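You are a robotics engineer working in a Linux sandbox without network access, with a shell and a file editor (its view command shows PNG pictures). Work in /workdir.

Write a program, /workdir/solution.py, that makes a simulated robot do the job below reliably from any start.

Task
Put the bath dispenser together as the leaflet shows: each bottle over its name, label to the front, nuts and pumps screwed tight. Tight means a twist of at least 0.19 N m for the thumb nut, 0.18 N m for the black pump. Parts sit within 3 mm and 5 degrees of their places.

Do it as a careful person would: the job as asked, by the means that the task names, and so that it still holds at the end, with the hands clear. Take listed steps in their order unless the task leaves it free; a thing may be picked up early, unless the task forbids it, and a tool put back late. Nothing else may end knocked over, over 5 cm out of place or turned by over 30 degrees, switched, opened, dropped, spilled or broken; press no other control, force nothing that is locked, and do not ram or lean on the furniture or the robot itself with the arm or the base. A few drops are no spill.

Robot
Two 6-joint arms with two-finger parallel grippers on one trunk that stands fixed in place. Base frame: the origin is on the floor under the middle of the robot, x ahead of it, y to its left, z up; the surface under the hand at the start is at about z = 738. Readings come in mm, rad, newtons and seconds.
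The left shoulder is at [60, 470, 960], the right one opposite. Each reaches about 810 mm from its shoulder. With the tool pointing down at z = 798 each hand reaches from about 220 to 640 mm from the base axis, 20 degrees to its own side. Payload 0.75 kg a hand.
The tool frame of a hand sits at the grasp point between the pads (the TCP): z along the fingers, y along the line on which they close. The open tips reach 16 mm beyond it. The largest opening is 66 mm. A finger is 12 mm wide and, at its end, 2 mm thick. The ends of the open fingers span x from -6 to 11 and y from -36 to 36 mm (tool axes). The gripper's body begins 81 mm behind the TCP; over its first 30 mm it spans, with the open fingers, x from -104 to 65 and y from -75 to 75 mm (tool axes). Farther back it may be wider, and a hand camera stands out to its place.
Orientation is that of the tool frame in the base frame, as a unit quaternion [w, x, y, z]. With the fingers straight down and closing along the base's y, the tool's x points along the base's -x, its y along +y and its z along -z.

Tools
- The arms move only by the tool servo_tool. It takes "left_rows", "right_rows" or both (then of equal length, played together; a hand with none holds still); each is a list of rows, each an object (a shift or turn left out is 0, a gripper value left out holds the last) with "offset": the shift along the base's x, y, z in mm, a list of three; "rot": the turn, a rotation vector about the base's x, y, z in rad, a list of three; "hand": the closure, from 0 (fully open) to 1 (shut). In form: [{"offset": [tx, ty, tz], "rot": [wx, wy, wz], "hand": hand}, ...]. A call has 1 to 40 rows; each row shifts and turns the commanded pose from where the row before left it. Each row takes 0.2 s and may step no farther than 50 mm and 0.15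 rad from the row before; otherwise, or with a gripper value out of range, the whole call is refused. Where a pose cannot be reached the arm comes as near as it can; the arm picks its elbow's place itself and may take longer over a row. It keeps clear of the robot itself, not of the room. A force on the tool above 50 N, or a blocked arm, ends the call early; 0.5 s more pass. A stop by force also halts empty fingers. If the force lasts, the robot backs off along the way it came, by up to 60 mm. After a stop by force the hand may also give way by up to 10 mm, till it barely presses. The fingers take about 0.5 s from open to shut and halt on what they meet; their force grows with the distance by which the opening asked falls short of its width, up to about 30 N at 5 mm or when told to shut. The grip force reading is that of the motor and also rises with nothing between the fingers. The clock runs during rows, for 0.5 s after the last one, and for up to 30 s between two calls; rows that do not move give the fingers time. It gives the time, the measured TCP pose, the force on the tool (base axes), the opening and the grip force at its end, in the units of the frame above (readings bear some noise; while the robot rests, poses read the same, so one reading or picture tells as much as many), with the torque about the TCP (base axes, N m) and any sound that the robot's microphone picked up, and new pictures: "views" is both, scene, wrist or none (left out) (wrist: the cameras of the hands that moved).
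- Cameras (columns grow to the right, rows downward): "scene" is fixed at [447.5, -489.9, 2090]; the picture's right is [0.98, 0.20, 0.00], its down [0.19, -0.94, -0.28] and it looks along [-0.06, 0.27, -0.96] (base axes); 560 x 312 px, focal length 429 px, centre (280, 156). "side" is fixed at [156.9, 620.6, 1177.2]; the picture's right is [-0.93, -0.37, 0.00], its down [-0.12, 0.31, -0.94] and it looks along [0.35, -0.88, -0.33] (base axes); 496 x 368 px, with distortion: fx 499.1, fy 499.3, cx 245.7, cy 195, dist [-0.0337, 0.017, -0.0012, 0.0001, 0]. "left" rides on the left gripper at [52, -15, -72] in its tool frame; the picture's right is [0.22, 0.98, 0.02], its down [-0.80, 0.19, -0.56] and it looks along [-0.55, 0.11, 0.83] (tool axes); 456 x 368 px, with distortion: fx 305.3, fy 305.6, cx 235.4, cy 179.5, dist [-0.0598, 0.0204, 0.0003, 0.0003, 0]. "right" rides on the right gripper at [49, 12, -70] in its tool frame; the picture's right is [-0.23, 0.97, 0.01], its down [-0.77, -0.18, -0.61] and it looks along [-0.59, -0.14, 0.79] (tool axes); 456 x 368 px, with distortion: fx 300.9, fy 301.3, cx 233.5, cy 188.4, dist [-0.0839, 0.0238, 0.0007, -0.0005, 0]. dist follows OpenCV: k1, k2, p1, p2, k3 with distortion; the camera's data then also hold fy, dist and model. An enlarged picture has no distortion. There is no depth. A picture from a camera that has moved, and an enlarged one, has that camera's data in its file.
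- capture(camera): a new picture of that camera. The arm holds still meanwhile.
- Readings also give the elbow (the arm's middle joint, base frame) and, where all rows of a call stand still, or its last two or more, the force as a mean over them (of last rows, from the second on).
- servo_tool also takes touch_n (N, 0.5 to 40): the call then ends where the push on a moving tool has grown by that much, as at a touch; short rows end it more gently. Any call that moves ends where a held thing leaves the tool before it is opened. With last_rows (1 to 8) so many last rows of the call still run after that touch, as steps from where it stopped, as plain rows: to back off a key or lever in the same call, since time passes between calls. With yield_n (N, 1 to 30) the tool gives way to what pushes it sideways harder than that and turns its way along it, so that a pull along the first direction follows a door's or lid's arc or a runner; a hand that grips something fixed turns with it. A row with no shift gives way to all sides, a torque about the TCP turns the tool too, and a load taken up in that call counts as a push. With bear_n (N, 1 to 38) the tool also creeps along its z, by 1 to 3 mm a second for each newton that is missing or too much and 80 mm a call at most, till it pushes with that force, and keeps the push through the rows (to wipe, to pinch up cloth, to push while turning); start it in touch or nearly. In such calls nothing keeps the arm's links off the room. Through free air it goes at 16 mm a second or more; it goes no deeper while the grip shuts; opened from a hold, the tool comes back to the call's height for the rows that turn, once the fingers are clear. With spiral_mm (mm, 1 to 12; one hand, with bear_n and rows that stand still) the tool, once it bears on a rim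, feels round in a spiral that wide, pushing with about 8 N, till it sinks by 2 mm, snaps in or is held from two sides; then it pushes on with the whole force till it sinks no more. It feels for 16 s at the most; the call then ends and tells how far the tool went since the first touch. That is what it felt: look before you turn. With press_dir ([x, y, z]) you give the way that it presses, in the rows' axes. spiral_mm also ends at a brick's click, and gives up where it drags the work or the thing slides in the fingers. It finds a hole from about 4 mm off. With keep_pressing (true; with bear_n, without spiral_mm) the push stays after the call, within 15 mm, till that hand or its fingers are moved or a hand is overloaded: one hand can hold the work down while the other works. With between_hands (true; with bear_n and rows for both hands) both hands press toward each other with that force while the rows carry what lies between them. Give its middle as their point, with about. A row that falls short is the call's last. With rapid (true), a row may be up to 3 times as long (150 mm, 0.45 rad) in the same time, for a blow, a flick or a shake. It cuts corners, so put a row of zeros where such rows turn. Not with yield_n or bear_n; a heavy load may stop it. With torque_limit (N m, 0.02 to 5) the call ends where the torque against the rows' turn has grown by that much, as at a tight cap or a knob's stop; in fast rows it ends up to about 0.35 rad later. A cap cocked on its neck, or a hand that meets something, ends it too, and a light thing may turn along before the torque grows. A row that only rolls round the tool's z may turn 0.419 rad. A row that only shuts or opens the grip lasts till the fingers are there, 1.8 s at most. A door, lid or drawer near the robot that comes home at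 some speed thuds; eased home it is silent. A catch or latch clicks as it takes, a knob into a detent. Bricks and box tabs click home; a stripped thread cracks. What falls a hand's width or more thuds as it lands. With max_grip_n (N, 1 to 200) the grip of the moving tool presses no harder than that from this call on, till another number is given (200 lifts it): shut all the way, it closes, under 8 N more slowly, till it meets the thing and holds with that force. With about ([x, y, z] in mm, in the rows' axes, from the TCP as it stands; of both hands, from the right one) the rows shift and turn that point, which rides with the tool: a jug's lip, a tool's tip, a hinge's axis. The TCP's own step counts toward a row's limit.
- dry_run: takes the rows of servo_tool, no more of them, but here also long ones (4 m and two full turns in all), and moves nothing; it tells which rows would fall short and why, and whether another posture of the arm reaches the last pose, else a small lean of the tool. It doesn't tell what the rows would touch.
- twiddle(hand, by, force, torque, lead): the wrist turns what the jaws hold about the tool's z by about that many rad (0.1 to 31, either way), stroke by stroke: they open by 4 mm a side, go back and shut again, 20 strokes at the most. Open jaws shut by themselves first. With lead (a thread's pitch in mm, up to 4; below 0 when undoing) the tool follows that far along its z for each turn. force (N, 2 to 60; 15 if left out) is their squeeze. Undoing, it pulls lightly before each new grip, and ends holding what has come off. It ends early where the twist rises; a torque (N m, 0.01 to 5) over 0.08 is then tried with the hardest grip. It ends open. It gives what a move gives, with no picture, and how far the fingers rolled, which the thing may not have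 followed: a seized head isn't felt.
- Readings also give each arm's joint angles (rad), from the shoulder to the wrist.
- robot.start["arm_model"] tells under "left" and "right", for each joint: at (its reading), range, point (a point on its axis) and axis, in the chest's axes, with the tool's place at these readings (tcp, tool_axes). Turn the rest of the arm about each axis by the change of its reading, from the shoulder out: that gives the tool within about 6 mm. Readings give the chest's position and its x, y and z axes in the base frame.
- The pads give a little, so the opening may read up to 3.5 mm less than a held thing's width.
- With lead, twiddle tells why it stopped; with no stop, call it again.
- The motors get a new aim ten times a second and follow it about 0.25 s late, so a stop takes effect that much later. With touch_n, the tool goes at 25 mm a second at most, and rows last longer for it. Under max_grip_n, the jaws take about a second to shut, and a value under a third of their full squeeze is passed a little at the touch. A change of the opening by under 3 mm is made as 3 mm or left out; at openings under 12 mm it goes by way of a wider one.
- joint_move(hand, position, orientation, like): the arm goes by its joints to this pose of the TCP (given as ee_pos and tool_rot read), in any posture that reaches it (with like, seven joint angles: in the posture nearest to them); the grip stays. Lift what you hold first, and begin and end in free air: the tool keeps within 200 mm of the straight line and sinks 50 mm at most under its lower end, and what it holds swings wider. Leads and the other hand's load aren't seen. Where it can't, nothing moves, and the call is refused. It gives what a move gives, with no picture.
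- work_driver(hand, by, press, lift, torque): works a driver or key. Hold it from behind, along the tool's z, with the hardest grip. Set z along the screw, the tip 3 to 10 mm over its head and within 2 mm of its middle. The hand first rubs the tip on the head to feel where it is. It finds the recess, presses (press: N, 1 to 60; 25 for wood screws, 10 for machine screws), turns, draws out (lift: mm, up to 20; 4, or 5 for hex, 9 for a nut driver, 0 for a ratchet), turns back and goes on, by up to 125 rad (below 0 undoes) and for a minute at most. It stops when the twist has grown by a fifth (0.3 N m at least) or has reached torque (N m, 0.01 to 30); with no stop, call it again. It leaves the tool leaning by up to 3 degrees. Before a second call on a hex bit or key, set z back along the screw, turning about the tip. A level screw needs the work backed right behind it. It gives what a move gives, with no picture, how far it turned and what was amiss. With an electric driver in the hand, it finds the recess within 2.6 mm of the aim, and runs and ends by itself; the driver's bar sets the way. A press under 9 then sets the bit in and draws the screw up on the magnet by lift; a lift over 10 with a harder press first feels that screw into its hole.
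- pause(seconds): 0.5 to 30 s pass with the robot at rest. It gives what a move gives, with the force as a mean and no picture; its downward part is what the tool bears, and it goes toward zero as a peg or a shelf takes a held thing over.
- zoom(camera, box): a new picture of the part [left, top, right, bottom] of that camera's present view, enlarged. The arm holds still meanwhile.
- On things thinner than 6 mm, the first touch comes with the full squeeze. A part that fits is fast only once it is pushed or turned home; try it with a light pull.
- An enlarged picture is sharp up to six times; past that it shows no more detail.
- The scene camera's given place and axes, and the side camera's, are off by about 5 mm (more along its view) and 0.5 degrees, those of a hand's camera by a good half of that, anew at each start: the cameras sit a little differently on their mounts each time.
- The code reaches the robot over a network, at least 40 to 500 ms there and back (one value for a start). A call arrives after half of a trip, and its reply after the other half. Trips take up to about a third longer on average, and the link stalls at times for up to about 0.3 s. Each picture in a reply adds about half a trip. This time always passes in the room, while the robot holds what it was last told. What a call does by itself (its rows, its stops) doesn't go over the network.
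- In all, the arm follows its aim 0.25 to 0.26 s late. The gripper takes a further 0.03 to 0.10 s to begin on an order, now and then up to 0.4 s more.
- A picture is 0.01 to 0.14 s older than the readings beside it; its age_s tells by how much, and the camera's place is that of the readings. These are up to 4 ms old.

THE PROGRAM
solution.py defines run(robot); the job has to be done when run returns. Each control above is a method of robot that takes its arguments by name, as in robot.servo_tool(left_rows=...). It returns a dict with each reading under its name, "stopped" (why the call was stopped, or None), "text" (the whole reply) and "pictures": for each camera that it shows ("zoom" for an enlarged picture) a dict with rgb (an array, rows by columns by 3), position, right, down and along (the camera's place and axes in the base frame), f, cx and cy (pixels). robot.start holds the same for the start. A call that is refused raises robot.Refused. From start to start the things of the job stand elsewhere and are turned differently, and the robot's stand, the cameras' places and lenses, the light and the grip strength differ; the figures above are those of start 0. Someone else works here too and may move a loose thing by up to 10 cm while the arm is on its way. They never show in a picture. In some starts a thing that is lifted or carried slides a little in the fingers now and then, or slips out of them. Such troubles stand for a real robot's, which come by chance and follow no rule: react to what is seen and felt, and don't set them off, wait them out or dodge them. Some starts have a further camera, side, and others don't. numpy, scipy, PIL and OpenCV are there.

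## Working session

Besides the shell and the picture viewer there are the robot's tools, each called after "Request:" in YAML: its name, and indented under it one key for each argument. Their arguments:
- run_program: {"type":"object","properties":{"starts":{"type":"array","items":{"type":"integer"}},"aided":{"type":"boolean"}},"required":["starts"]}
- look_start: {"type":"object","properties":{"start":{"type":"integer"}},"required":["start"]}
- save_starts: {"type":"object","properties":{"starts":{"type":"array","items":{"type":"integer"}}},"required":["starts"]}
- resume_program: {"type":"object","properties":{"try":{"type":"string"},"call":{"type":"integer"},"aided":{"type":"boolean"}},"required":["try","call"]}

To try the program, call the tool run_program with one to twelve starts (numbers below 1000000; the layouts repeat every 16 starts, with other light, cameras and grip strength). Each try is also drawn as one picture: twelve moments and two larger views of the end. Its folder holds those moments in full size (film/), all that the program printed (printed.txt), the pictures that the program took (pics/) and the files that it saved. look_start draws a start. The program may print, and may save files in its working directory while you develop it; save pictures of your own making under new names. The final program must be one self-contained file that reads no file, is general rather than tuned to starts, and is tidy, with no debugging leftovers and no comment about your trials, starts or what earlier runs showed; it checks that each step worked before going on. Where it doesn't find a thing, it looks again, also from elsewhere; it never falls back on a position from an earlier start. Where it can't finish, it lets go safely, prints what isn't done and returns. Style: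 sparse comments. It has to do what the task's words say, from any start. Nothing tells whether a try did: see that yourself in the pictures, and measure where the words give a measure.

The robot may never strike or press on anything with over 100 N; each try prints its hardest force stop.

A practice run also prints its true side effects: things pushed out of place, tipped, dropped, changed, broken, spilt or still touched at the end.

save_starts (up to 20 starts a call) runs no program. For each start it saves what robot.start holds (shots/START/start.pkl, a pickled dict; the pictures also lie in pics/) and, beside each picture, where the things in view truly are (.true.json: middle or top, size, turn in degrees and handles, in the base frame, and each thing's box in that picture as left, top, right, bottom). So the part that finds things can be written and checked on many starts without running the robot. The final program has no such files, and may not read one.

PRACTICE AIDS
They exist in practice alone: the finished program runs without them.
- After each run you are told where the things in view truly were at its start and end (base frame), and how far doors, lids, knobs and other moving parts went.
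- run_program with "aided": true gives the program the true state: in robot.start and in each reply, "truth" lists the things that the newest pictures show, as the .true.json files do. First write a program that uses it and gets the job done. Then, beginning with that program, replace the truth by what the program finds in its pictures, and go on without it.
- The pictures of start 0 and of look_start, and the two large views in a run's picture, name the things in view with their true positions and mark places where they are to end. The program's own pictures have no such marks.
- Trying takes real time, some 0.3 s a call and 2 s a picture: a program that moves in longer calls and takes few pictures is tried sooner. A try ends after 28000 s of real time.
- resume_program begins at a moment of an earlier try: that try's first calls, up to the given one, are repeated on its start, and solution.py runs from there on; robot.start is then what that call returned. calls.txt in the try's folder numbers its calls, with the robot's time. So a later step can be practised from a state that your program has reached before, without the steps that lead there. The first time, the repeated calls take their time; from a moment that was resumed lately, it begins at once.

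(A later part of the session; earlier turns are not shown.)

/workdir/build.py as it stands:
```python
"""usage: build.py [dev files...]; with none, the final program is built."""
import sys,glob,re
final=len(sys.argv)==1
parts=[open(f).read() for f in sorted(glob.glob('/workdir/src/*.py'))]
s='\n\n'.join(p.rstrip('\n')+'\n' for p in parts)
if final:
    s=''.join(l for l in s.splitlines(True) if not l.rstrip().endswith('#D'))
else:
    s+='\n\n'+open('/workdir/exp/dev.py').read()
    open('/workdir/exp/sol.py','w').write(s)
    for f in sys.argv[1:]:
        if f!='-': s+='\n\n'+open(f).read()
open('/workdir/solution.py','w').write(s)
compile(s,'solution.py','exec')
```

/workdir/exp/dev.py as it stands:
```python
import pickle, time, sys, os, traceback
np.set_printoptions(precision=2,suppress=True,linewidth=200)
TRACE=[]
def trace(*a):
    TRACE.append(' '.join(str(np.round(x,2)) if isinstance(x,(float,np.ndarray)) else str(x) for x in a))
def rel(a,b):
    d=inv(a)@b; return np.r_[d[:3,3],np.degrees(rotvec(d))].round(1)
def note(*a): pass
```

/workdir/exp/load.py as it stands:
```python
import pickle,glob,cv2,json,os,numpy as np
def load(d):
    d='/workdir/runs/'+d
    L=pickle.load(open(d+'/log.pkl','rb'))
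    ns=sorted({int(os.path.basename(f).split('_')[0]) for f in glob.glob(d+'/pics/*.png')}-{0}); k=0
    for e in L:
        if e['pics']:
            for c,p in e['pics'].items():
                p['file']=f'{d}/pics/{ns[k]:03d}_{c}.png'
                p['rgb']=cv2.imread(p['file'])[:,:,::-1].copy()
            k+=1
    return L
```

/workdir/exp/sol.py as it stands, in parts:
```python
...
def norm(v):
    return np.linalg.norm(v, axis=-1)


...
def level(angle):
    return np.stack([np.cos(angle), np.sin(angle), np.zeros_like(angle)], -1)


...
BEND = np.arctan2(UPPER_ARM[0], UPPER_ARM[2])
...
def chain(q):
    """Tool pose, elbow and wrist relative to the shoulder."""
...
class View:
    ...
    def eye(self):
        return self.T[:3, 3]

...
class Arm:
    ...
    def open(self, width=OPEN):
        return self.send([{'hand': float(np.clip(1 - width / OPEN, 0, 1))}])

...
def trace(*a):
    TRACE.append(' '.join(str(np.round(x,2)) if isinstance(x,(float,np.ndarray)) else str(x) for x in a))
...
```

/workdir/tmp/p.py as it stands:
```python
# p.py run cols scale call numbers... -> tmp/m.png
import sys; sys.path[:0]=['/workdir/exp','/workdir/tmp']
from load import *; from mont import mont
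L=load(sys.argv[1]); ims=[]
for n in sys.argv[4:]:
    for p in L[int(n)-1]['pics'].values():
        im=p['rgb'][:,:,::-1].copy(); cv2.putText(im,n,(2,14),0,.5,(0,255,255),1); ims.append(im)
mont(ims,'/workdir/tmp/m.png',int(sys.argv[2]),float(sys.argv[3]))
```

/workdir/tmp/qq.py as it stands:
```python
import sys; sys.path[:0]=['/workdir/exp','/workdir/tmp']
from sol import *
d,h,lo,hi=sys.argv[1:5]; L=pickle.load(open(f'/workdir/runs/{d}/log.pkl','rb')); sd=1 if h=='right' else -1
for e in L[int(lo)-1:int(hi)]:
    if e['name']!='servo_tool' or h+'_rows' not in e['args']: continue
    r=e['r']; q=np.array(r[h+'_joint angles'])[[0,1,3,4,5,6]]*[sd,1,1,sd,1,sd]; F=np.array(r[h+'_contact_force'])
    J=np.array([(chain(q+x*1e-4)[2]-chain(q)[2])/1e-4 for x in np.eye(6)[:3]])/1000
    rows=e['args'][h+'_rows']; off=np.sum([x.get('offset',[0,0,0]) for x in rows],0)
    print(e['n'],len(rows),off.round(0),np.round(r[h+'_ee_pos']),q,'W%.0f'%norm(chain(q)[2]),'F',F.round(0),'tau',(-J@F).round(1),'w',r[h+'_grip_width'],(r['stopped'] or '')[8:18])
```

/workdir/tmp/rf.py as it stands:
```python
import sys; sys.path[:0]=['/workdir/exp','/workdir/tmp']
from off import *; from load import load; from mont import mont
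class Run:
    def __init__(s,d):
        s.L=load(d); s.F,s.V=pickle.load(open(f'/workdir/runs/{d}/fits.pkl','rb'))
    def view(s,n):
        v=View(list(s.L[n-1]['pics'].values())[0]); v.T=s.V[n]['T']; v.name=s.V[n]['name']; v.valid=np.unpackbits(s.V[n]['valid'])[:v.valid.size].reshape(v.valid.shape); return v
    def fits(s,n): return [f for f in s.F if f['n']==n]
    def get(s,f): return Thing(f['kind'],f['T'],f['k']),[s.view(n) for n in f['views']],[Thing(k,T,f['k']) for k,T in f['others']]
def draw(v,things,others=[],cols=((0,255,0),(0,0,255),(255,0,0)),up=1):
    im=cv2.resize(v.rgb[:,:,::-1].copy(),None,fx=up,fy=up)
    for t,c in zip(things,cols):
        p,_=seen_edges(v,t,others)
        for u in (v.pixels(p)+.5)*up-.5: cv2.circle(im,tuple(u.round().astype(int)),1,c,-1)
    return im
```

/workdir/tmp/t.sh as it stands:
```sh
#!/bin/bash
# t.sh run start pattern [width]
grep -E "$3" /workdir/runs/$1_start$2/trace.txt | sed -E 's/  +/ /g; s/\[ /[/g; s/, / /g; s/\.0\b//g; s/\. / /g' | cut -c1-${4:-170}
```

Request:
resume_program:
  try: "023_start45"
  call: 496
  aided: true

```text
start 45: the program ran to its end; ended at 783 s after 25 calls; force stops 0; side effects: disp nut0 is still touched; picture: runs/024_start45/film.png
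truly, at the start (base frame, mm): shampoo bottle middle [612.0, 149.0, 814.0], turned -108.0 degrees; conditioner bottle middle [503.0, 152.0, 814.0], turned -118.0 degrees; body wash bottle middle [358.0, 211.0, 814.0], turned -51.0 degrees; locking plate middle [587.0, -117.0, 760.0], turned 60.0 degrees; thumb nut middle [379.0, -166.0, 754.0], turned -179.0 degrees; thumb nut middle [467.0, -240.0, 754.0], turned -58.0 degrees; black pump middle [432.0, -358.0, 830.0], turned -17.0 degrees; black pump middle [506.0, -380.0, 830.0], turned -17.0 degrees; black pump middle [579.0, -402.0, 830.0], turned -17.0 degrees; slate dispenser stand middle [461.0, -50.0, 816.0], turned -89.0 degrees; pump block middle [508.0, -372.0, 800.0], turned -107.0 degrees
truly, at the end (base frame, mm): shampoo bottle middle [458.0, 24.0, 828.0], turned -89.0 degrees; conditioner bottle middle [460.0, -50.0, 828.0], turned -88.0 degrees; body wash bottle middle [462.0, -124.0, 828.0], turned -87.0 degrees; locking plate middle [459.0, -50.0, 871.0], turned 92.0 degrees; thumb nut middle [457.0, 75.0, 886.0], turned -175.0 degrees; thumb nut middle [467.0, -240.0, 754.0], turned -58.0 degrees; black pump middle [432.0, -358.0, 830.0], turned -17.0 degrees; black pump middle [506.0, -380.0, 830.0], turned -17.0 degrees; black pump middle [579.0, -402.0, 830.0], turned -17.0 degrees; slate dispenser stand middle [461.0, -50.0, 816.0], turned -88.0 degrees; plate rest middle [582.0, -116.0, 752.0], turned -92.0 degrees; leaflet middle [845.0, -62.0, 874.0], turned -102.0 degrees
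    [([457.0, 75.0, 887.0], -86.0, 0), ([467.0, -240.0, 754.0], -58.0, 0)]
0 1.604 [-0.11, -0.25, -0.01] [7.2, -7.8, -4.1] 25.2 None
1 1.536 [-0.09, -0.22, 0.04] [17.9, -21.1, 0.7] 25.2 None
    [([457.0, 75.0, 887.0], -91.0, 0), ([467.0, -240.0, 754.0], -58.0, 0)]
2 1.431 [0.33, 0.15, 0.11] [18.1, -21.1, 1.0] 25.2 None
3 1.328 [0.31, 0.11, 0.04] [18.4, -21.0, 0.7] 25.2 None
    [([457.0, 75.0, 887.0], -103.0, 0), ([467.0, -240.0, 754.0], -58.0, 0)]
4 1.227 [0.22, 0.06, 0.04] [19.1, -21.6, 0.1] 25.2 None
5 1.121 [0.21, 0.09, 0.04] [17.3, -19.4, 0.0] 25.2 None
    [([457.0, 75.0, 887.0], -115.0, 0), ([467.0, -240.0, 754.0], -58.0, 0)]
6 1.012 [0.49, 0.3, 0.11] [18.7, -21.8, 1.1] 25.2 None
7 0.909 [0.18, 0.04, 0.07] [15.7, -17.8, -1.4] 25.2 None
    [([457.0, 75.0, 887.0], -128.0, 0), ([467.0, -240.0, 754.0], -58.0, 0)]
8 0.792 [0.4, 0.18, 0.09] [18.2, -19.5, 0.6] 25.2 None
9 0.684 [0.33, 0.18, 0.02] [17.4, -18.8, -0.4] 25.2 None
    [([457.0, 75.0, 886.0], -139.0, 0), ([467.0, -240.0, 754.0], -58.0, 0)]
10 0.574 [0.54, 0.21, 0.05] [20.0, -19.4, -0.3] 25.2 None
11 0.463 [0.17, -0.09, 0.04] [18.6, -18.9, -0.4] 25.2 None
    [([457.0, 75.0, 886.0], -151.0, 0), ([467.0, -240.0, 754.0], -58.0, 0)]
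12 0.347 [0.33, 0.16, 0.03] [17.7, -19.8, -0.8] 25.2 None
13 0.234 [0.24, 0.08, -0.01] [16.8, -17.2, -1.4] 25.2 None
    [([457.0, 75.0, 886.0], -163.0, 0), ([467.0, -240.0, 754.0], -58.0, 0)]
14 0.12 [0.23, -0.06, 0.01] [16.5, -19.4, -0.6] 25.2 None
15 0.012 [-0.03, -0.05, 0.03] [14.8, -14.3, -2.3] 25.2 None
    [([457.0, 75.0, 886.0], -175.0, 0), ([467.0, -240.0, 754.0], -58.0, 0)]
```

```bash
cd /workdir && python3 build.py -; tmp/t.sh 023 36 'LEG|LOW|HAUL|TROUBLE|gripped|!!' 150 | head -24; python3 tmp/qq.py 023_start36 left 100 135 | sed -E 's/  +/ /g; s/\[ /[/g; s/\. / /g' | head -30
```

```text
109 125 LEG bottle left lean 15 w 51.06 [0 0 88.07] [512.65 313.2 745.93] [499.29 36.64 760.65] tilt [0 0.] margin 8
119 164 gripped bottle 49.1 51.06 [-0.6 -0.6 1 0.1 0.1 0.3]
122 166 LOW None
162 223 LEG bottle left lean 10 w 51.06 [0 0 87.66] [567.53 248.24 745.93] [308.8 -42.65 744.64] tilt [0 0.] margin 8
174 244 gripped bottle 49.1 51.06 [-0.8 0.2 -1.2 -0.1 -0.2 -0.2]
177 246 LOW 34
178 249 !! stopped in row 5 (left hand): the force on the tool passed its limit at 50 N (the readings are from after the stop); the commanded pose is 
179 251 !! stopped in row 8 (left hand): the force on the tool passed its limit at 50 N (the readings are from after the stop); the commanded pose is 
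180 254 !! stopped in row 11 (left hand): the force on the tool passed its limit at 50 N (the readings are from after the stop); the commanded pose is
181 258 !! stopped in row 21 (left hand): the force on the tool passed its limit at 50 N (the readings are from after the stop); the commanded pose is
181 258 TROUBLE in carry the arm was stopped on its way
181 258 LOW None
182 261 !! stopped in row 5 (left hand): the force on the tool passed its limit at 50 N (the readings are from after the stop); the commanded pose is 
183 263 !! stopped in row 8 (left hand): the force on the tool passed its limit at 50 N (the readings are from after the stop); the commanded pose is 
184 266 !! stopped in row 11 (left hand): the force on the tool passed its limit at 50 N (the readings are from after the stop); the commanded pose is
185 270 !! stopped in row 21 (left hand): the force on the tool passed its limit at 50 N (the readings are from after the stop); the commanded pose is
185 270 TROUBLE the arm was stopped on its way
214 338 LEG bottle left lean 0 w 51.06 [0 0 86.75] [546.98 252.69 746.27] [308.8 -42.65 744.64] tilt [0 0.] margin 8
224 354 gripped bottle 49.1 51.06 [0.1 -0.3 1.3 -0.1 -0.4 0.3]
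227 356 LOW 32
228 359 !! stopped in row 5 (left hand): the force on the tool passed its limit at 50 N (the readings are from after the stop); the commanded pose is 
229 361 !! stopped in row 8 (left hand): the force on the tool passed its limit at 50 N (the readings are from after the stop); the commanded pose is 
230 364 !! stopped in row 12 (left hand): the force on the tool passed its limit at 50 N (the readings are from after the stop); the commanded pose is
231 369 !! stopped in row 22 (left hand): the force on the tool passed its limit at 50 N (the readings are from after the stop); the commanded pose is
110 26 [324 -482 -202.] [512 321 896.] [-0.21 0.4 1.61 -0.31 1 1.05] W461 F [2 1 5.] tau [-0.4 2 1.5] w 65.9 
111 1 [0 0 0] [513 321 896.] [-0.21 0.4 1.61 -0.31 1 1.05] W461 F [2 -1 6.] tau [0.5 2.2 1.8] w 65.9 
114 5 [1 -3 -27.] [514 320 868.] [-0.21 0.44 1.64 -0.33 0.92 1.06] W454 F [1 1 4.] tau [-0.4 1.7 1.1] w 65.9 
117 2 [0 -3 -10.] [513 316 858.] [-0.22 0.46 1.65 -0.33 0.9 1.06] W453 F [-1 1 4.] tau [-0.3 1.9 0.9] w 65.9 
118 2 [1 -0 -8.] [514 315 850.] [-0.23 0.48 1.65 -0.33 0.88 1.07] W453 F [-1 -0 4.] tau [0.3 1.7 0.7] w 65.9 
119 1 [0 0 0] [514 315 849.] [-0.23 0.48 1.65 -0.33 0.88 1.07] W453 F [2 1 4.] tau [-0.7 1.7 1.4] w 49.1 
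120 7 [4 0 56.] [511 317 880.] [-0.22 0.43 1.61 -0.3 0.98 1.03] W460 F [4 -0 -16.] tau [-0.2 -7.5 -3.8] w 49.1 
123 34 [-15 -278 15.] [500 39 906.] [-0.7 0.94 0.61 -0.23 1.41 0.7 ] W593 F [-14 13 -7.] tau [-0.3 -1.6 -2.1] w 49.1 
128 4 [1 1 -8.] [502 40 896.] [-0.7 0.94 0.64 -0.24 1.37 0.7 ] W591 F [-4 3 -6.] tau [0.2 -2.6 -1.7] w 49.1 
129 2 [-1 -1 7.] [502 40 896.] [-0.7 0.94 0.64 -0.24 1.38 0.69] W591 F [-0 0 -7.] tau [-0.1 -4.2 -2.2] w 49.1 
130 2 [1 -2 13.] [503 40 896.] [-0.7 0.94 0.64 -0.24 1.37 0.7 ] W591 F [23 -19 -8.] tau [-0.1 -8.3 -2.2] w 49.1 
131 2 [-2 0 -24.] [502 39 896.] [-0.7 0.94 0.64 -0.23 1.37 0.69] W591 F [3 -2 -2.] tau [-0.4 -1.9 -0.7] w 49.1 
132 2 [-0 1 0.] [501 39 893.] [-0.7 0.94 0.65 -0.24 1.37 0.7 ] W590 F [5 -4 -2.] tau [0.2 -2.2 -0.7] w 49.1 
133 4 [2 0 4.] [501 40 897.] [-0.7 0.95 0.62 -0.23 1.4 0.69] W593 F [-22 18 -9.] tau [-0.1 -1.7 -2.7] w 49.1 
134 2 [-0 -1 0.] [500 39 897.] [-0.7 0.95 0.61 -0.24 1.4 0.7 ] W593 F [-15 14 -7.] tau [-0.5 -1.4 -2 ] w 49.1 
135 3 [3 0 -0.] [502 38 897.] [-0.7 0.96 0.59 -0.24 1.41 0.69] W594 F [-22 17 -9.] tau [0.8 -1.6 -2.5] w 49.1 
```

```bash
cd /workdir && python3 tmp/qq.py 023_start36 left 172 182 | sed -E 's/  +/ /g; s/\[ /[/g; s/\. / /g'; cat tmp/w.py; cat > tmp/w2.py <<'E'
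import sys,glob; sys.path[:0]=['/workdir/exp','/workdir/tmp']
from sol import *
# sag of the elbow and shoulder on the lift of each bottle
for d in sorted(glob.glob('/workdir/runs/02[0-3]_start*')):
    try: L=pickle.load(open(d+'/log.pkl','rb'))
    except Exception: continue
    out=[]
    for l in open(d+'/trace.txt'):
        s=l.split()
        if len(s)>3 and s[2]=='gripped' and s[3]=='bottle':
            n=int(s[0]); h='left' if 'left_rows' in L[n-1]['args'] else 'right'; sd=1 if h=='right' else -1
            k=n
            while k<len(L) and L[k]['name']=='servo_tool': k+=1
            Q=lambda e: np.array(e['r'][h+'_joint angles'])[[0,1,3,4,5,6]]*[sd,1,1,sd,1,sd]
            q0,q=Q(L[n-1]),Q(L[k-1]); F=np.array(L[k-1]['r'][h+'_contact_force'])
            up=sum(r.get('offset',[0,0,0])[2] for e in L[n:k] for r in e['args'].get(h+'_rows',[]))
            J=np.array([(chain(q+x*1e-4)[2]-chain(q)[2])/1e-4 for x in np.eye(6)[:3]])/1000; tau=-J@F
            T=chain(q)[0]; r=norm(T[:2,3])/1000; re=r-norm(chain(q)[1][:2])/1000*np.sign(q[1]+BEND)
            G=6.86*np.sin(q[1]+.169)+4.19*np.sin(q[1]+q[2])+1.13*T[:3,2]@level(q[0])
            out.append('r%.0f rise%.0f/%.0f w%.1f e%.1f'%(r*1000,(T-chain(q0)[0])[2,3],up,(-tau[1]-.38*G)/1.35/r,-tau[2]/re))
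    print(d[-11:],' | '.join(out[:4]))
E
python3 tmp/w2.py
```

```text
172 2 [1 3 15.] [568 250 847.] [-0.35 0.73 1.19 -0.17 1.09 0.66] W533 F [6 -3 -6.] tau [0.6 -3.5 -0.9] w 65.1 
173 2 [3 -2 5.] [569 250 850.] [-0.35 0.72 1.19 -0.17 1.09 0.65] W533 F [5 -2 -6.] tau [-0.2 -3.6 -1.1] w 65.1 
174 1 [0 0 0] [569 250 850.] [-0.35 0.72 1.19 -0.17 1.09 0.65] W533 F [-0 -0 -2.] tau [0.2 -1.1 -0.6] w 49.1 
175 7 [-2 1 41.] [564 252 862.] [-0.35 0.72 1.15 -0.16 1.18 0.64] W538 F [26 -9 -21.] tau [-0.2 -13.7 -3.5] w 49.1 
178 30 [-259 -294 8.] [555 252 862.] [-0.36 0.72 1.15 -0.16 1.23 0.61] W539 F [-12 5 -6.] tau [-0.2 -1.6 -2.7] w 49.1 in row 5 (
179 40 [-227 -158 29.] [555 248 863.] [-0.37 0.72 1.13 -0.16 1.23 0.61] W541 F [-18 7 -7.] tau [-0.2 -1.6 -3.5] w 49.1 in row 8 (
180 40 [-79 -71 44.] [559 249 865.] [-0.36 0.72 1.13 -0.16 1.23 0.62] W542 F [-11 4 -4.] tau [0.1 -1.1 -2.3] w 49.1 in row 11 
181 40 [-25 -31 42.] [558 248 867.] [-0.36 0.73 1.11 -0.16 1.24 0.61] W543 F [-6 2 -5.] tau [0 -1.9 -2 ] w 49.1 in row 21 
182 5 [14 1 48.] [562 252 866.] [-0.35 0.73 1.11 -0.16 1.24 0.64] W543 F [-7 2 -5.] tau [0.1 -2 -2 ] w 49.1 in row 5 (
import sys,glob; sys.path[:0]=['/workdir/exp','/workdir/tmp']
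from tau import *
for d in sorted(glob.glob('runs/019_*')+glob.glob('runs/02*')):
    d=d[5:]; out=[]
    try:
      for h in 'left','right':
        S=series(d,h); held=False; up=[];dn=[];fu=[];fd=[]
        for o in S:
            q=o['q']; G=6.86*np.sin(q[1]+.169)+4.19*np.sin(q[1]+q[2])+1.13*np.sin(q[1]+q[2]+q[4]); r=norm(chain(q)[0][:2,3])/1000
            if o['stop'] or abs(o['dq']).max()>.35: continue
            if o['gf']>20 and 44<o['w']<56 and o['dq'][1]<-.03: up.append((-o['tau'][1]-.38*G)/1.35/r)
            if o['gf']<12 and o['dq'][1]<-.03: fu.append(-o['tau'][1]/G)
        out.append('%s %s free %.2f'%(h[0],np.round(up[:5],1),np.median(fu) if fu else 0))
    except Exception as e: continue
    print(d,*out)
020_start12 
020_start24 
020_start28 
/020_start8 
/020_start9 
022_start11 r534 rise36/58 w2.3 e8.2 | r607 rise34/61 w1.6 e6.1 | r557 rise34/57 w1.9 e7.3 | r587 rise37/63 w2.2 e7.2
022_start14 r514 rise28/53 w4.2 e10.5 | r512 rise29/56 w5.0 e11.9 | r558 rise26/59 w4.9 e10.9 | r635 rise16/42 w9.7 e8.1
022_start15 r560 rise31/58 w2.4 e9.2 | r519 rise30/55 w2.7 e6.9 | r454 rise31/50 w3.4 e12.0 | r439 rise33/42 w2.7 e9.7
/022_start2 r466 rise25/54 w8.6 e22.2
022_start21 r620 rise39/64 w2.0 e6.3 | r504 rise33/55 w3.0 e7.5 | r582 rise33/60 w2.8 e7.3 | r580 rise36/60 w2.5 e4.5
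022_start28 r460 rise31/52 w4.1 e10.4 | r461 rise31/52 w4.0 e11.3 | r536 rise31/57 w3.0 e8.7 | r583 rise28/60 w3.8 e9.6
/022_start4 r478 rise37/56 w2.3 e7.0 | r596 rise43/62 w1.6 e-1.0
/022_start6 r415 rise32/50 w3.0 e9.8 | r517 rise32/56 w2.7 e10.7 | r551 rise36/52 w2.4 e-0.4 | r484 rise32/54 w2.0 e8.3
023_start34 r466 rise32/42 w3.8 e14.0 | r454 rise33/54 w4.5 e14.5 | r587 rise35/43 w2.5 e6.0 | r533 rise31/59 w4.0 e10.3
023_start36 r476 rise31/56 w7.1 e12.7 | r549 rise11/41 w13.7 e11.6 | r529 rise15/60 w13.3 e16.3 | r527 rise15/60 w12.2 e14.7
023_start38 r415 rise30/50 w4.3 e12.1 | r625 rise35/65 w3.2 e6.7 | r509 rise31/41 w2.7 e11.1 | r614 rise30/60 w3.3 e7.7
023_start39 r524 rise30/58 w3.5 e8.9 | r518 rise31/54 w3.9 e9.1 | r472 rise32/54 w3.3 e9.4 | r505 rise33/53 w2.9 e7.5
023_start42 r491 rise35/59 w4.1 e10.0 | r545 rise36/51 w2.7 e6.0 | r398 rise37/50 w5.2 e10.3 | r534 rise32/62 w3.9 e9.8
023_start43 r535 rise33/56 w2.7 e8.5 | r579 rise39/63 w3.0 e8.2 | r558 rise33/57 w2.5 e8.1 | r619 rise39/65 w2.5 e4.6
023_start45 r592 rise39/46 w3.9 e7.3 | r553 rise30/41 w4.7 e10.5 | r542 rise30/61 w4.6 e10.4 | r531 rise30/60 w4.9 e11.7
023_start46 r516 rise29/56 w4.3 e10.6 | r559 rise28/56 w4.1 e10.0 | r640 rise38/42 w3.5 e6.3 | r465 rise29/50 w5.8 e12.8
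023_start47 r561 rise32/58 w2.7 e9.6 | r454 rise30/51 w2.9 e10.9 | r439 rise31/50 w3.4 e10.0 | r550 rise31/57 w3.7 e10.6
```

```bash
cd /workdir && python3 - <<'E'
import glob,collections
S=collections.defaultdict(list)
for f in sorted(glob.glob('runs/02[23]_*/trace.txt')):
    n=0
    for l in open(f):
        s=l.split()
        if len(s)>3 and s[2]=='PECK':
            n+=1
            if 'True' in s or n==14: S[s[3],s[4][:4]].append(n); n=0
        if len(s)>3 and s[2]=='LEG': n=0
for k,v in S.items(): print(k,''.join('%x'%i for i in v))
E
tmp/t.sh 023 47 'PECK pump|SEATED pump|TROUBLE|LEG pump' 150 | sed -n 1,40p
```

```text
('bottle', '25.2') 111111111111111111111111111112111111111111
('plate', '27.1') 11111112111
('plate', '15.0') 11111111111
('nut', '4.5') 111111112111111111
('pump', '99.1') 111111111111111111111111111
('pump', '10.6') 122245112421212211112741e2
627 1136 LEG pump right lean 40 w 29.46 [0 0 8.79] [604.79 -288.08 834.24] [475.05 74.23 863.79] tilt [0 0.] margin 8
651 1181 PECK pump 99.1 [0 0.] True [-1.4 0.5 -10.8 -0.5 0.5 -0.2]
661 1192 PECK pump 10.6 [0 0.] False [2.3 1.3 0.7 0.4 -0.2 -0.5]
672 1201 PECK pump 10.6 [0 0.] False [-0.2 0.3 -1.1 0.1 0.4 -0.2]
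680 1208 PECK pump 10.6 [1.5 0 ] False [2 0.8 0.6 0.3 -0.1 -0.2]
693 1221 PECK pump 10.6 [-1.21 0.88] True [-0.1 -0.4 -7.2 -0.6 0.5 0.1]
695 1223 SEATED pump [-0 1 0.3 -0.5 0.4 0.3]
880 1630 LEG pump right lean 25 w 29.46 [0 0 8.96] [658.76 -244.43 834.28] [468.72 8.62 863.93] tilt [0 0.] margin 8
913 1680 PECK pump 99.1 [0 0.] True [0.4 -0.6 -8.9 -0.5 0.3 0 ]
925 1693 PECK pump 10.6 [0 0.] True [-0.2 -0.7 -9.2 -0.4 0.6 -0.5]
926 1695 SEATED pump [0.4 -0.4 0.5 -0.3 0.5 -0.4]
1051 2023 LEG pump right lean 40 w 29.46 [0 0 8.79] [712.75 -200.9 834.33] [462.96 -57.44 863.9 ] tilt [0 0.] margin 8
1076 2066 PECK pump 99.1 [0 0.] True [-0.1 0.7 -5.3 -0 0.4 -0.3]
1085 2075 PECK pump 10.6 [0 0.] False [1.5 1.4 0.2 0.5 -0 -0.2]
1093 2082 PECK pump 10.6 [0 0.] False [0.4 0.4 0.8 0.5 -0.1 -0.3]
1101 2088 PECK pump 10.6 [1.5 0 ] False [1.6 0.6 1.3 0.6 -0.1 -0.9]
1112 2097 PECK pump 10.6 [-1.21 0.88] False [3.8 0.5 1 0.3 -0.4 -0 ]
1123 2107 PECK pump 10.6 [0.46 -1.43] False [3.1 3.7 1.5 0.7 0 -0.4]
1132 2114 PECK pump 10.6 [0.46 1.43] False [1.6 1.5 1.4 0.7 -0.3 -0.6]
1142 2123 PECK pump 10.6 [-1.21 -0.88] False [2.6 0.1 0.6 0.2 -0.3 0.2]
1154 2134 PECK pump 10.6 [3 0.] False [2.2 0.9 1.5 0.5 0 -0.6]
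1163 2141 PECK pump 10.6 [-2.7 1.3] False [1.4 0.8 1.3 0.5 -0.6 -0.2]
1173 2149 PECK pump 10.6 [1.87 -2.35] False [0.9 0.7 1 0.9 0.2 -0.6]
1183 2158 PECK pump 10.6 [-0.67 2.92] False [1.6 0.8 0.5 0.4 0.3 -0.3]
1193 2166 PECK pump 10.6 [-0.67 -2.92] False [2.8 2.6 0.2 0.9 0.4 -0.9]
1202 2174 PECK pump 10.6 [1.87 2.35] False [1.9 1.3 0.8 0.3 -0.2 -0.1]
1211 2181 PECK pump 10.6 [-2.7 -1.3] False [1.6 0.2 0.4 0 0.4 -0.5]
1212 2182 TROUBLE in carry the pump does not go in
1212 2182 TROUBLE the pump cannot be set down as it is held
1235 2250 LEG pump right lean 25 w 29.46 [0 0 8.96] [469.12 8.85 858.74] [463.06 -57.09 863.79] tilt [0 0.] margin 8
1243 2274 TROUBLE the pump is not where it was
1259 2307 TROUBLE the pump is out of reach
1305 2491 LEG pump left lean 125 w 29.46 [-1.01 1.01 9.29] [459.68 -57.61 888.69] [323.59 31.19 759.34] tilt [175 90.] margin 8
1334 2570 SEATED pump [1.2 -1.1 1.8 0.8 -0.2 -0.3]
1339 2575 TROUBLE in carry the pump did not stay as it was put
1339 2575 TROUBLE the pump did not stay as it was put
1358 2620 LEG pump left lean 65 w 29.46 [-2.6 0 7.07] [333.24 13.18 754.11] [462.43 -57.08 863.89] tilt [97 0.] margin 8
1395 2703 PECK pump 99.1 [0 0.] True [2.2 -0.4 -6.3 0 -0.5 0.1]
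1404 2712 PECK pump 10.6 [0 0.] False [-1.8 1.3 0.1 -0.6 0.8 -0.7]
1413 2720 PECK pump 10.6 [0 0.] True [0.4 -1 -5.8 0.1 -0.4 0.3]
```

```bash
cd /workdir && tmp/t.sh 023 38 'LEG|TROUBLE|gripped|locate bottle|face|SEATED' 140 | head -64
```

```text
109 141 LEG bottle left lean 0 w 47.43 [0 0 80.79] [430.83 270.73 743.36] [468.72 78.65 757.13] tilt [0 0.] margin 8
113 179 locate bottle 0.69 [0.1 -0.2 0 0 0 0.1]
116 182 locate bottle 0.69 [0 0 0 0 0 -0.1]
119 187 gripped bottle 45.6 47.43 [-0.3 -1.3 0.9 0.2 0.1 -0.2]
122 189 locate bottle 0.73 [-0.3 0.7 0.1 0.3 0.3 0.3]
125 200 locate bottle 0.67 [-1.8 -0.7 -3 -0.3 1 0 ]
135 214 SEATED bottle [-2 -2.2 0.4 -1.2 1.8 -0.2]
140 220 locate bottle 0.79 [-2.1 -1.4 0 0 0 0.7]
143 228 face 0 True [1.79 -1 -0.25 -1 ]
155 235 face 1 False [-0.1 0 -0.37 -2.45]
158 250 face 0 True [-1.4 0 -0.37 -2.3 ]
158 250 LEG bottle left lean 50 w 47.43 [0 0 83.93] [666.03 244.76 743.35] [304.88 19.15 742.16] tilt [0 0.] margin 8
162 257 locate bottle 0.65 [-0.5 -0.2 0.2 -0 0 0.6]
165 260 locate bottle 0.63 [-0.6 -0.2 -0 -0 0 -7.3]
170 268 gripped bottle 48.6 47.43 [0.7 0.3 0.5 -0 0.2 0.2]
174 272 locate bottle 0.53 [-0.7 -4.7 0.3 -2.1 0.4 -0.3]
177 282 locate bottle 0.48 [0.1 -0.8 0.4 -0.6 -0.1 0.2]
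180 290 SEATED bottle [-0.5 -1.1 2.6 -0.4 0.4 0.8]
185 295 locate bottle 0.56 [0.7 3.3 0.1 -0 -0 10.2]
189 311 face 0 True [-1.34 -0.37 -1 -1 ]
189 311 LEG bottle left lean 15 w 47.43 [0 0 82.11] [305.53 21.86 742.29] [489.95 14.18 757.35] tilt [0 0.] margin 8
194 327 locate bottle 0.61 [0.3 0.4 0.1 0 0 -1.6]
197 330 locate bottle 0.52 [-0.2 -0.1 0.1 0 0 -1.9]
202 338 gripped bottle 45.8 47.43 [0 1 -0.6 -0.3 0 -0.3]
205 340 locate bottle 0.67 [-0.8 -0.6 2.7 -0.4 0.6 -0 ]
209 355 locate bottle 0.61 [0.7 0.1 0.1 0.2 -0.4 0.2]
226 380 SEATED bottle [-1 -0.5 -0.3 -0.8 1.4 -0.4]
231 386 locate bottle 0.77 [-1.5 -0 -0 0 0 1.9]
234 393 face 3 True [-1.68 -1 -1 2.74]
234 393 LEG bottle left lean -35 w 47.43 [0 0 83.4] [489.39 15.64 757.44] [338.66 -1.97 742.16] tilt [0 0.] margin 8
238 402 locate bottle 0.7 [-0.1 0 0 -0 -0 -0.8]
241 405 locate bottle 0.7 [-0.2 0.1 -0 0 0 0.7]
244 410 gripped bottle 45.6 47.43 [2.1 0.4 -0.2 0.5 0.3 0.3]
247 412 locate bottle 0.58 [0.7 0.7 0.2 -0.2 -0.5 -0.3]
252 427 locate bottle 0.71 [0.5 -0.2 -0 -0.1 -0.4 -0.3]
254 438 TROUBLE in carry something is under the hand
259 452 locate bottle 0.7 [-1.5 0.1 -0.2 0.2 1 0.3]
263 469 TROUBLE something is under the hand
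292 556 face 0 True [-1.3 0 0 0.69]
292 556 TROUBLE the bottle is out of reach
318 631 face 0 True [-1.3 0 0 0.64]
318 631 TROUBLE the bottle is out of reach
344 708 face 0 True [-1.3 0 0 0.64]
344 708 TROUBLE the bottle is out of reach
370 782 face 0 True [-1.3 0 0 0.79]
370 782 TROUBLE the bottle is out of reach
396 865 face 0 True [-1.3 0 0 0.62]
396 865 TROUBLE the bottle is out of reach
422 949 face 0 True [-1.3 0 0 0.29]
422 949 TROUBLE the bottle is out of reach
448 1035 face 0 True [-1.3 0 0 0.7]
448 1035 TROUBLE the bottle is out of reach
474 1117 face 0 True [-1.3 0 0 0.55]
474 1117 TROUBLE the bottle is out of reach
500 1193 face 0 True [-1.3 0 0 0.59]
500 1193 TROUBLE the bottle is out of reach
```

```bash
cd /workdir && cat tmp/show.py; ls tmp/*.py exp | tr '\n' ' '; python3 tmp/show.py 023_start38 1 165 185 197
```

```text
import sys; sys.path[:0]=['/workdir/exp','/workdir/tmp']
from rf import *
R=Run(sys.argv[1]); ims=[]
for n in sys.argv[3:]:
    F=R.fits(int(n)); f=max(F,key=lambda f:f['r'][0]+.02*(f is F[0])); t,V,o=R.get(f)
    for v in V: ims.append(draw(v,[t],o))
mont(ims,'/workdir/tmp/m.png',4,float(sys.argv[2]))
tmp/conf.py tmp/db.py tmp/dbg.py tmp/det.py tmp/e.py tmp/e1.py tmp/e2.py tmp/e3.py tmp/e4.py tmp/e5.py tmp/ed.py tmp/g.py tmp/hue.py tmp/lab.py tmp/lab2.py tmp/lay.py tmp/lf.py tmp/lf2.py tmp/map.py tmp/mem.py tmp/mont.py tmp/mv.py tmp/nut.py tmp/ov.py tmp/p.py tmp/pk.py tmp/pk2.py tmp/pl.py tmp/pl2.py tmp/pl3.py tmp/pl4.py tmp/pl5.py tmp/pl6.py tmp/pl7.py tmp/pl8.py tmp/plan.py tmp/pm.py tmp/q.py tmp/qq.py tmp/rest.py tmp/rf.py tmp/right.py tmp/show.py tmp/sl.py tmp/st.py tmp/st2.py tmp/st3.py tmp/sys2.py tmp/sys3.py tmp/sysid.py tmp/tau.py tmp/tr.py tmp/trk.py tmp/w.py tmp/w2.py tmp/x.py  exp: a1.py a2.py a3.py a4.py a5.py ba.py base.py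 cal_all.py dev.py devrun.py e10.py e3.py e4.py e5.py e6.py e7.py e8.py e9.py gps.py kin.py load.py main.py off.py sol.py 
```

View /workdir/tmp/m.png

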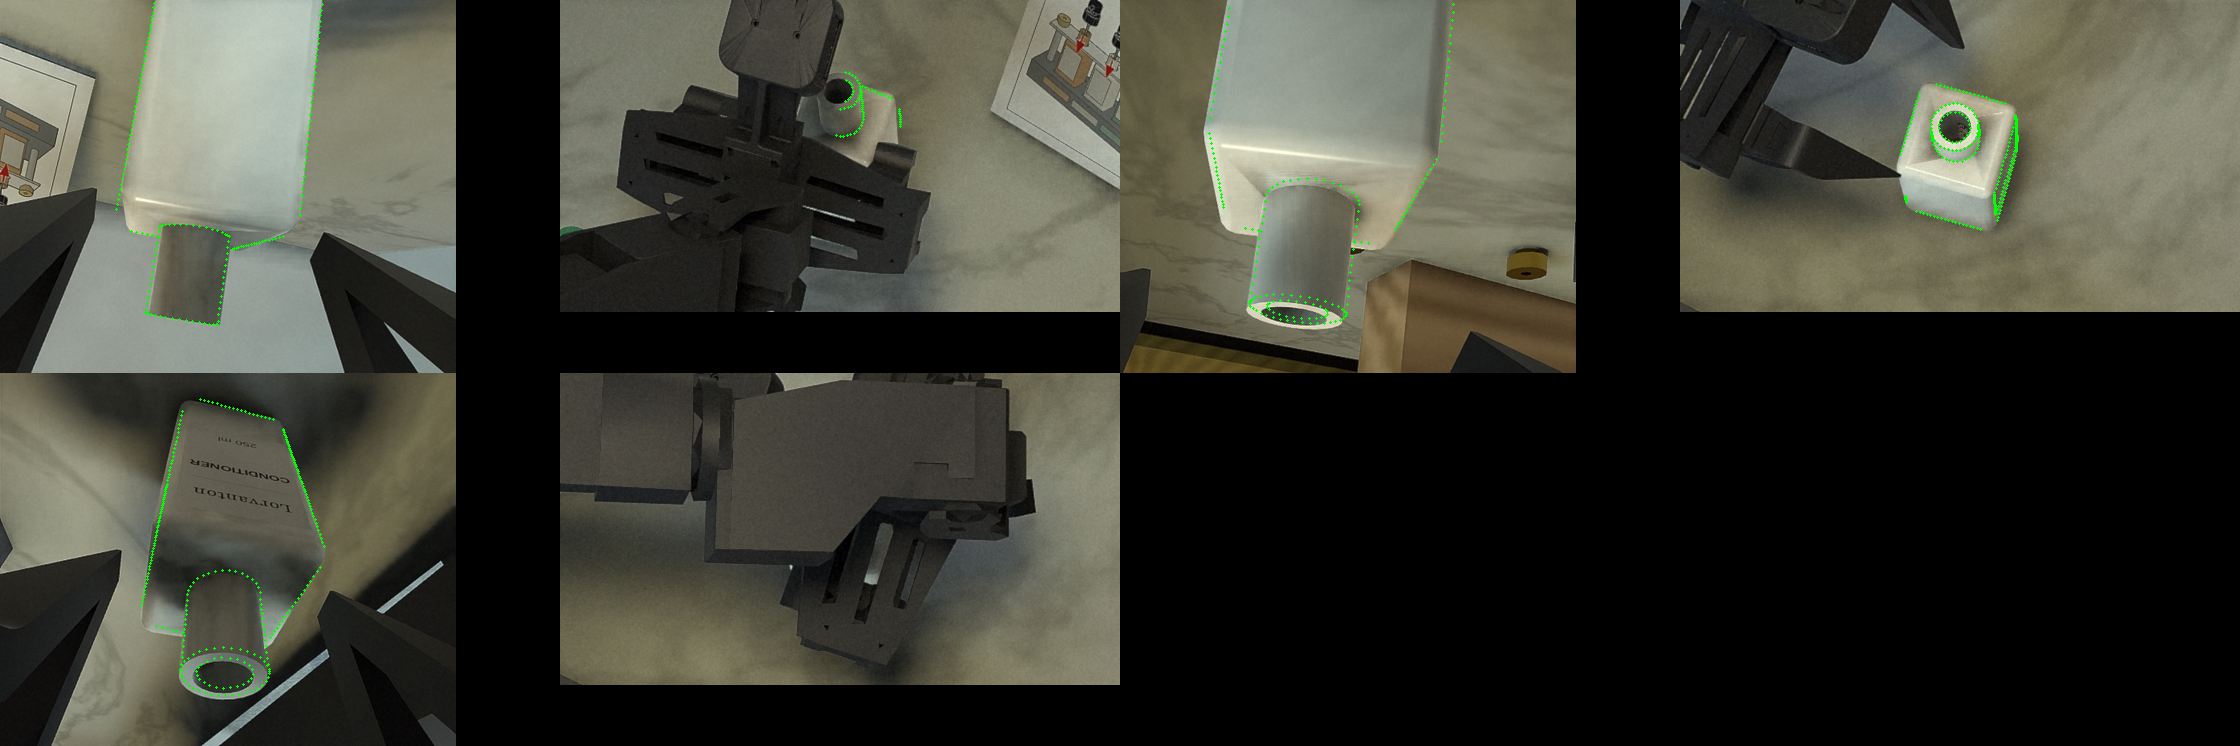

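```bash
cd /workdir && cat tmp/rf.py; tmp/t.sh 023 38 'label|face' 100 | awk '$1>140 && $1<240' | tr '\n' ';'; echo; tmp/t.sh 023 38 'label' 100 | awk '$1<110 && $6>3' | tr '\n' ';'; python3 tmp/p.py 023_start38 3 1 158 189 234
```

```text
import sys; sys.path[:0]=['/workdir/exp','/workdir/tmp']
from off import *; from load import load; from mont import mont
class Run:
    def __init__(s,d):
        s.L=load(d); s.F,s.V=pickle.load(open(f'/workdir/runs/{d}/fits.pkl','rb'))
    def view(s,n):
        v=View(list(s.L[n-1]['pics'].values())[0]); v.T=s.V[n]['T']; v.name=s.V[n]['name']; v.valid=np.unpackbits(s.V[n]['valid'])[:v.valid.size].reshape(v.valid.shape); return v
    def fits(s,n): return [f for f in s.F if f['n']==n]
    def get(s,f): return Thing(f['kind'],f['T'],f['k']),[s.view(n) for n in f['views']],[Thing(k,T,f['k']) for k,T in f['others']]
def draw(v,things,others=[],cols=((0,255,0),(0,0,255),(255,0,0)),up=1):
    im=cv2.resize(v.rgb[:,:,::-1].copy(),None,fx=up,fy=up)
    for t,c in zip(things,cols):
        p,_=seen_edges(v,t,others)
        for u in (v.pixels(p)+.5)*up-.5: cv2.circle(im,tuple(u.round().astype(int)),1,c,-1)
    return im
143 228 label 0 1 4.31;143 228 face 0 True [1.79 -1 -0.25 -1 ];155 235 face 1 False [-0.1 0 -0.37 -2.45];158 250 label 0 1 0.61;158 250 label 3 1 0.83;158 250 face 0 True [-1.4 0 -0.37 -2.3 ];174 272 label 2 1 0.34;177 282 label 0 0.25 1.3;185 295 label 3 0.32 0.19;189 311 label 0 1 1.66;189 311 face 0 True [-1.34 -0.37 -1 -1 ];194 327 label 3 1 4.98;197 330 label 3 1 4.09;205 340 label 3 1 5.39;209 355 label 3 1 5.88;231 386 label 3 1 4.7;234 393 label 0 1 0.73;234 393 label 3 1 5.12;234 393 face 3 True [-1.68 -1 -1 2.74];
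98 141 label 0 0.16 5.36;98 141 label 0 0.66 5.72;98 141 label 0 0.24 4.64;98 141 label 3 0.28 6.21;98 141 label 3 0.3 6.5;
```

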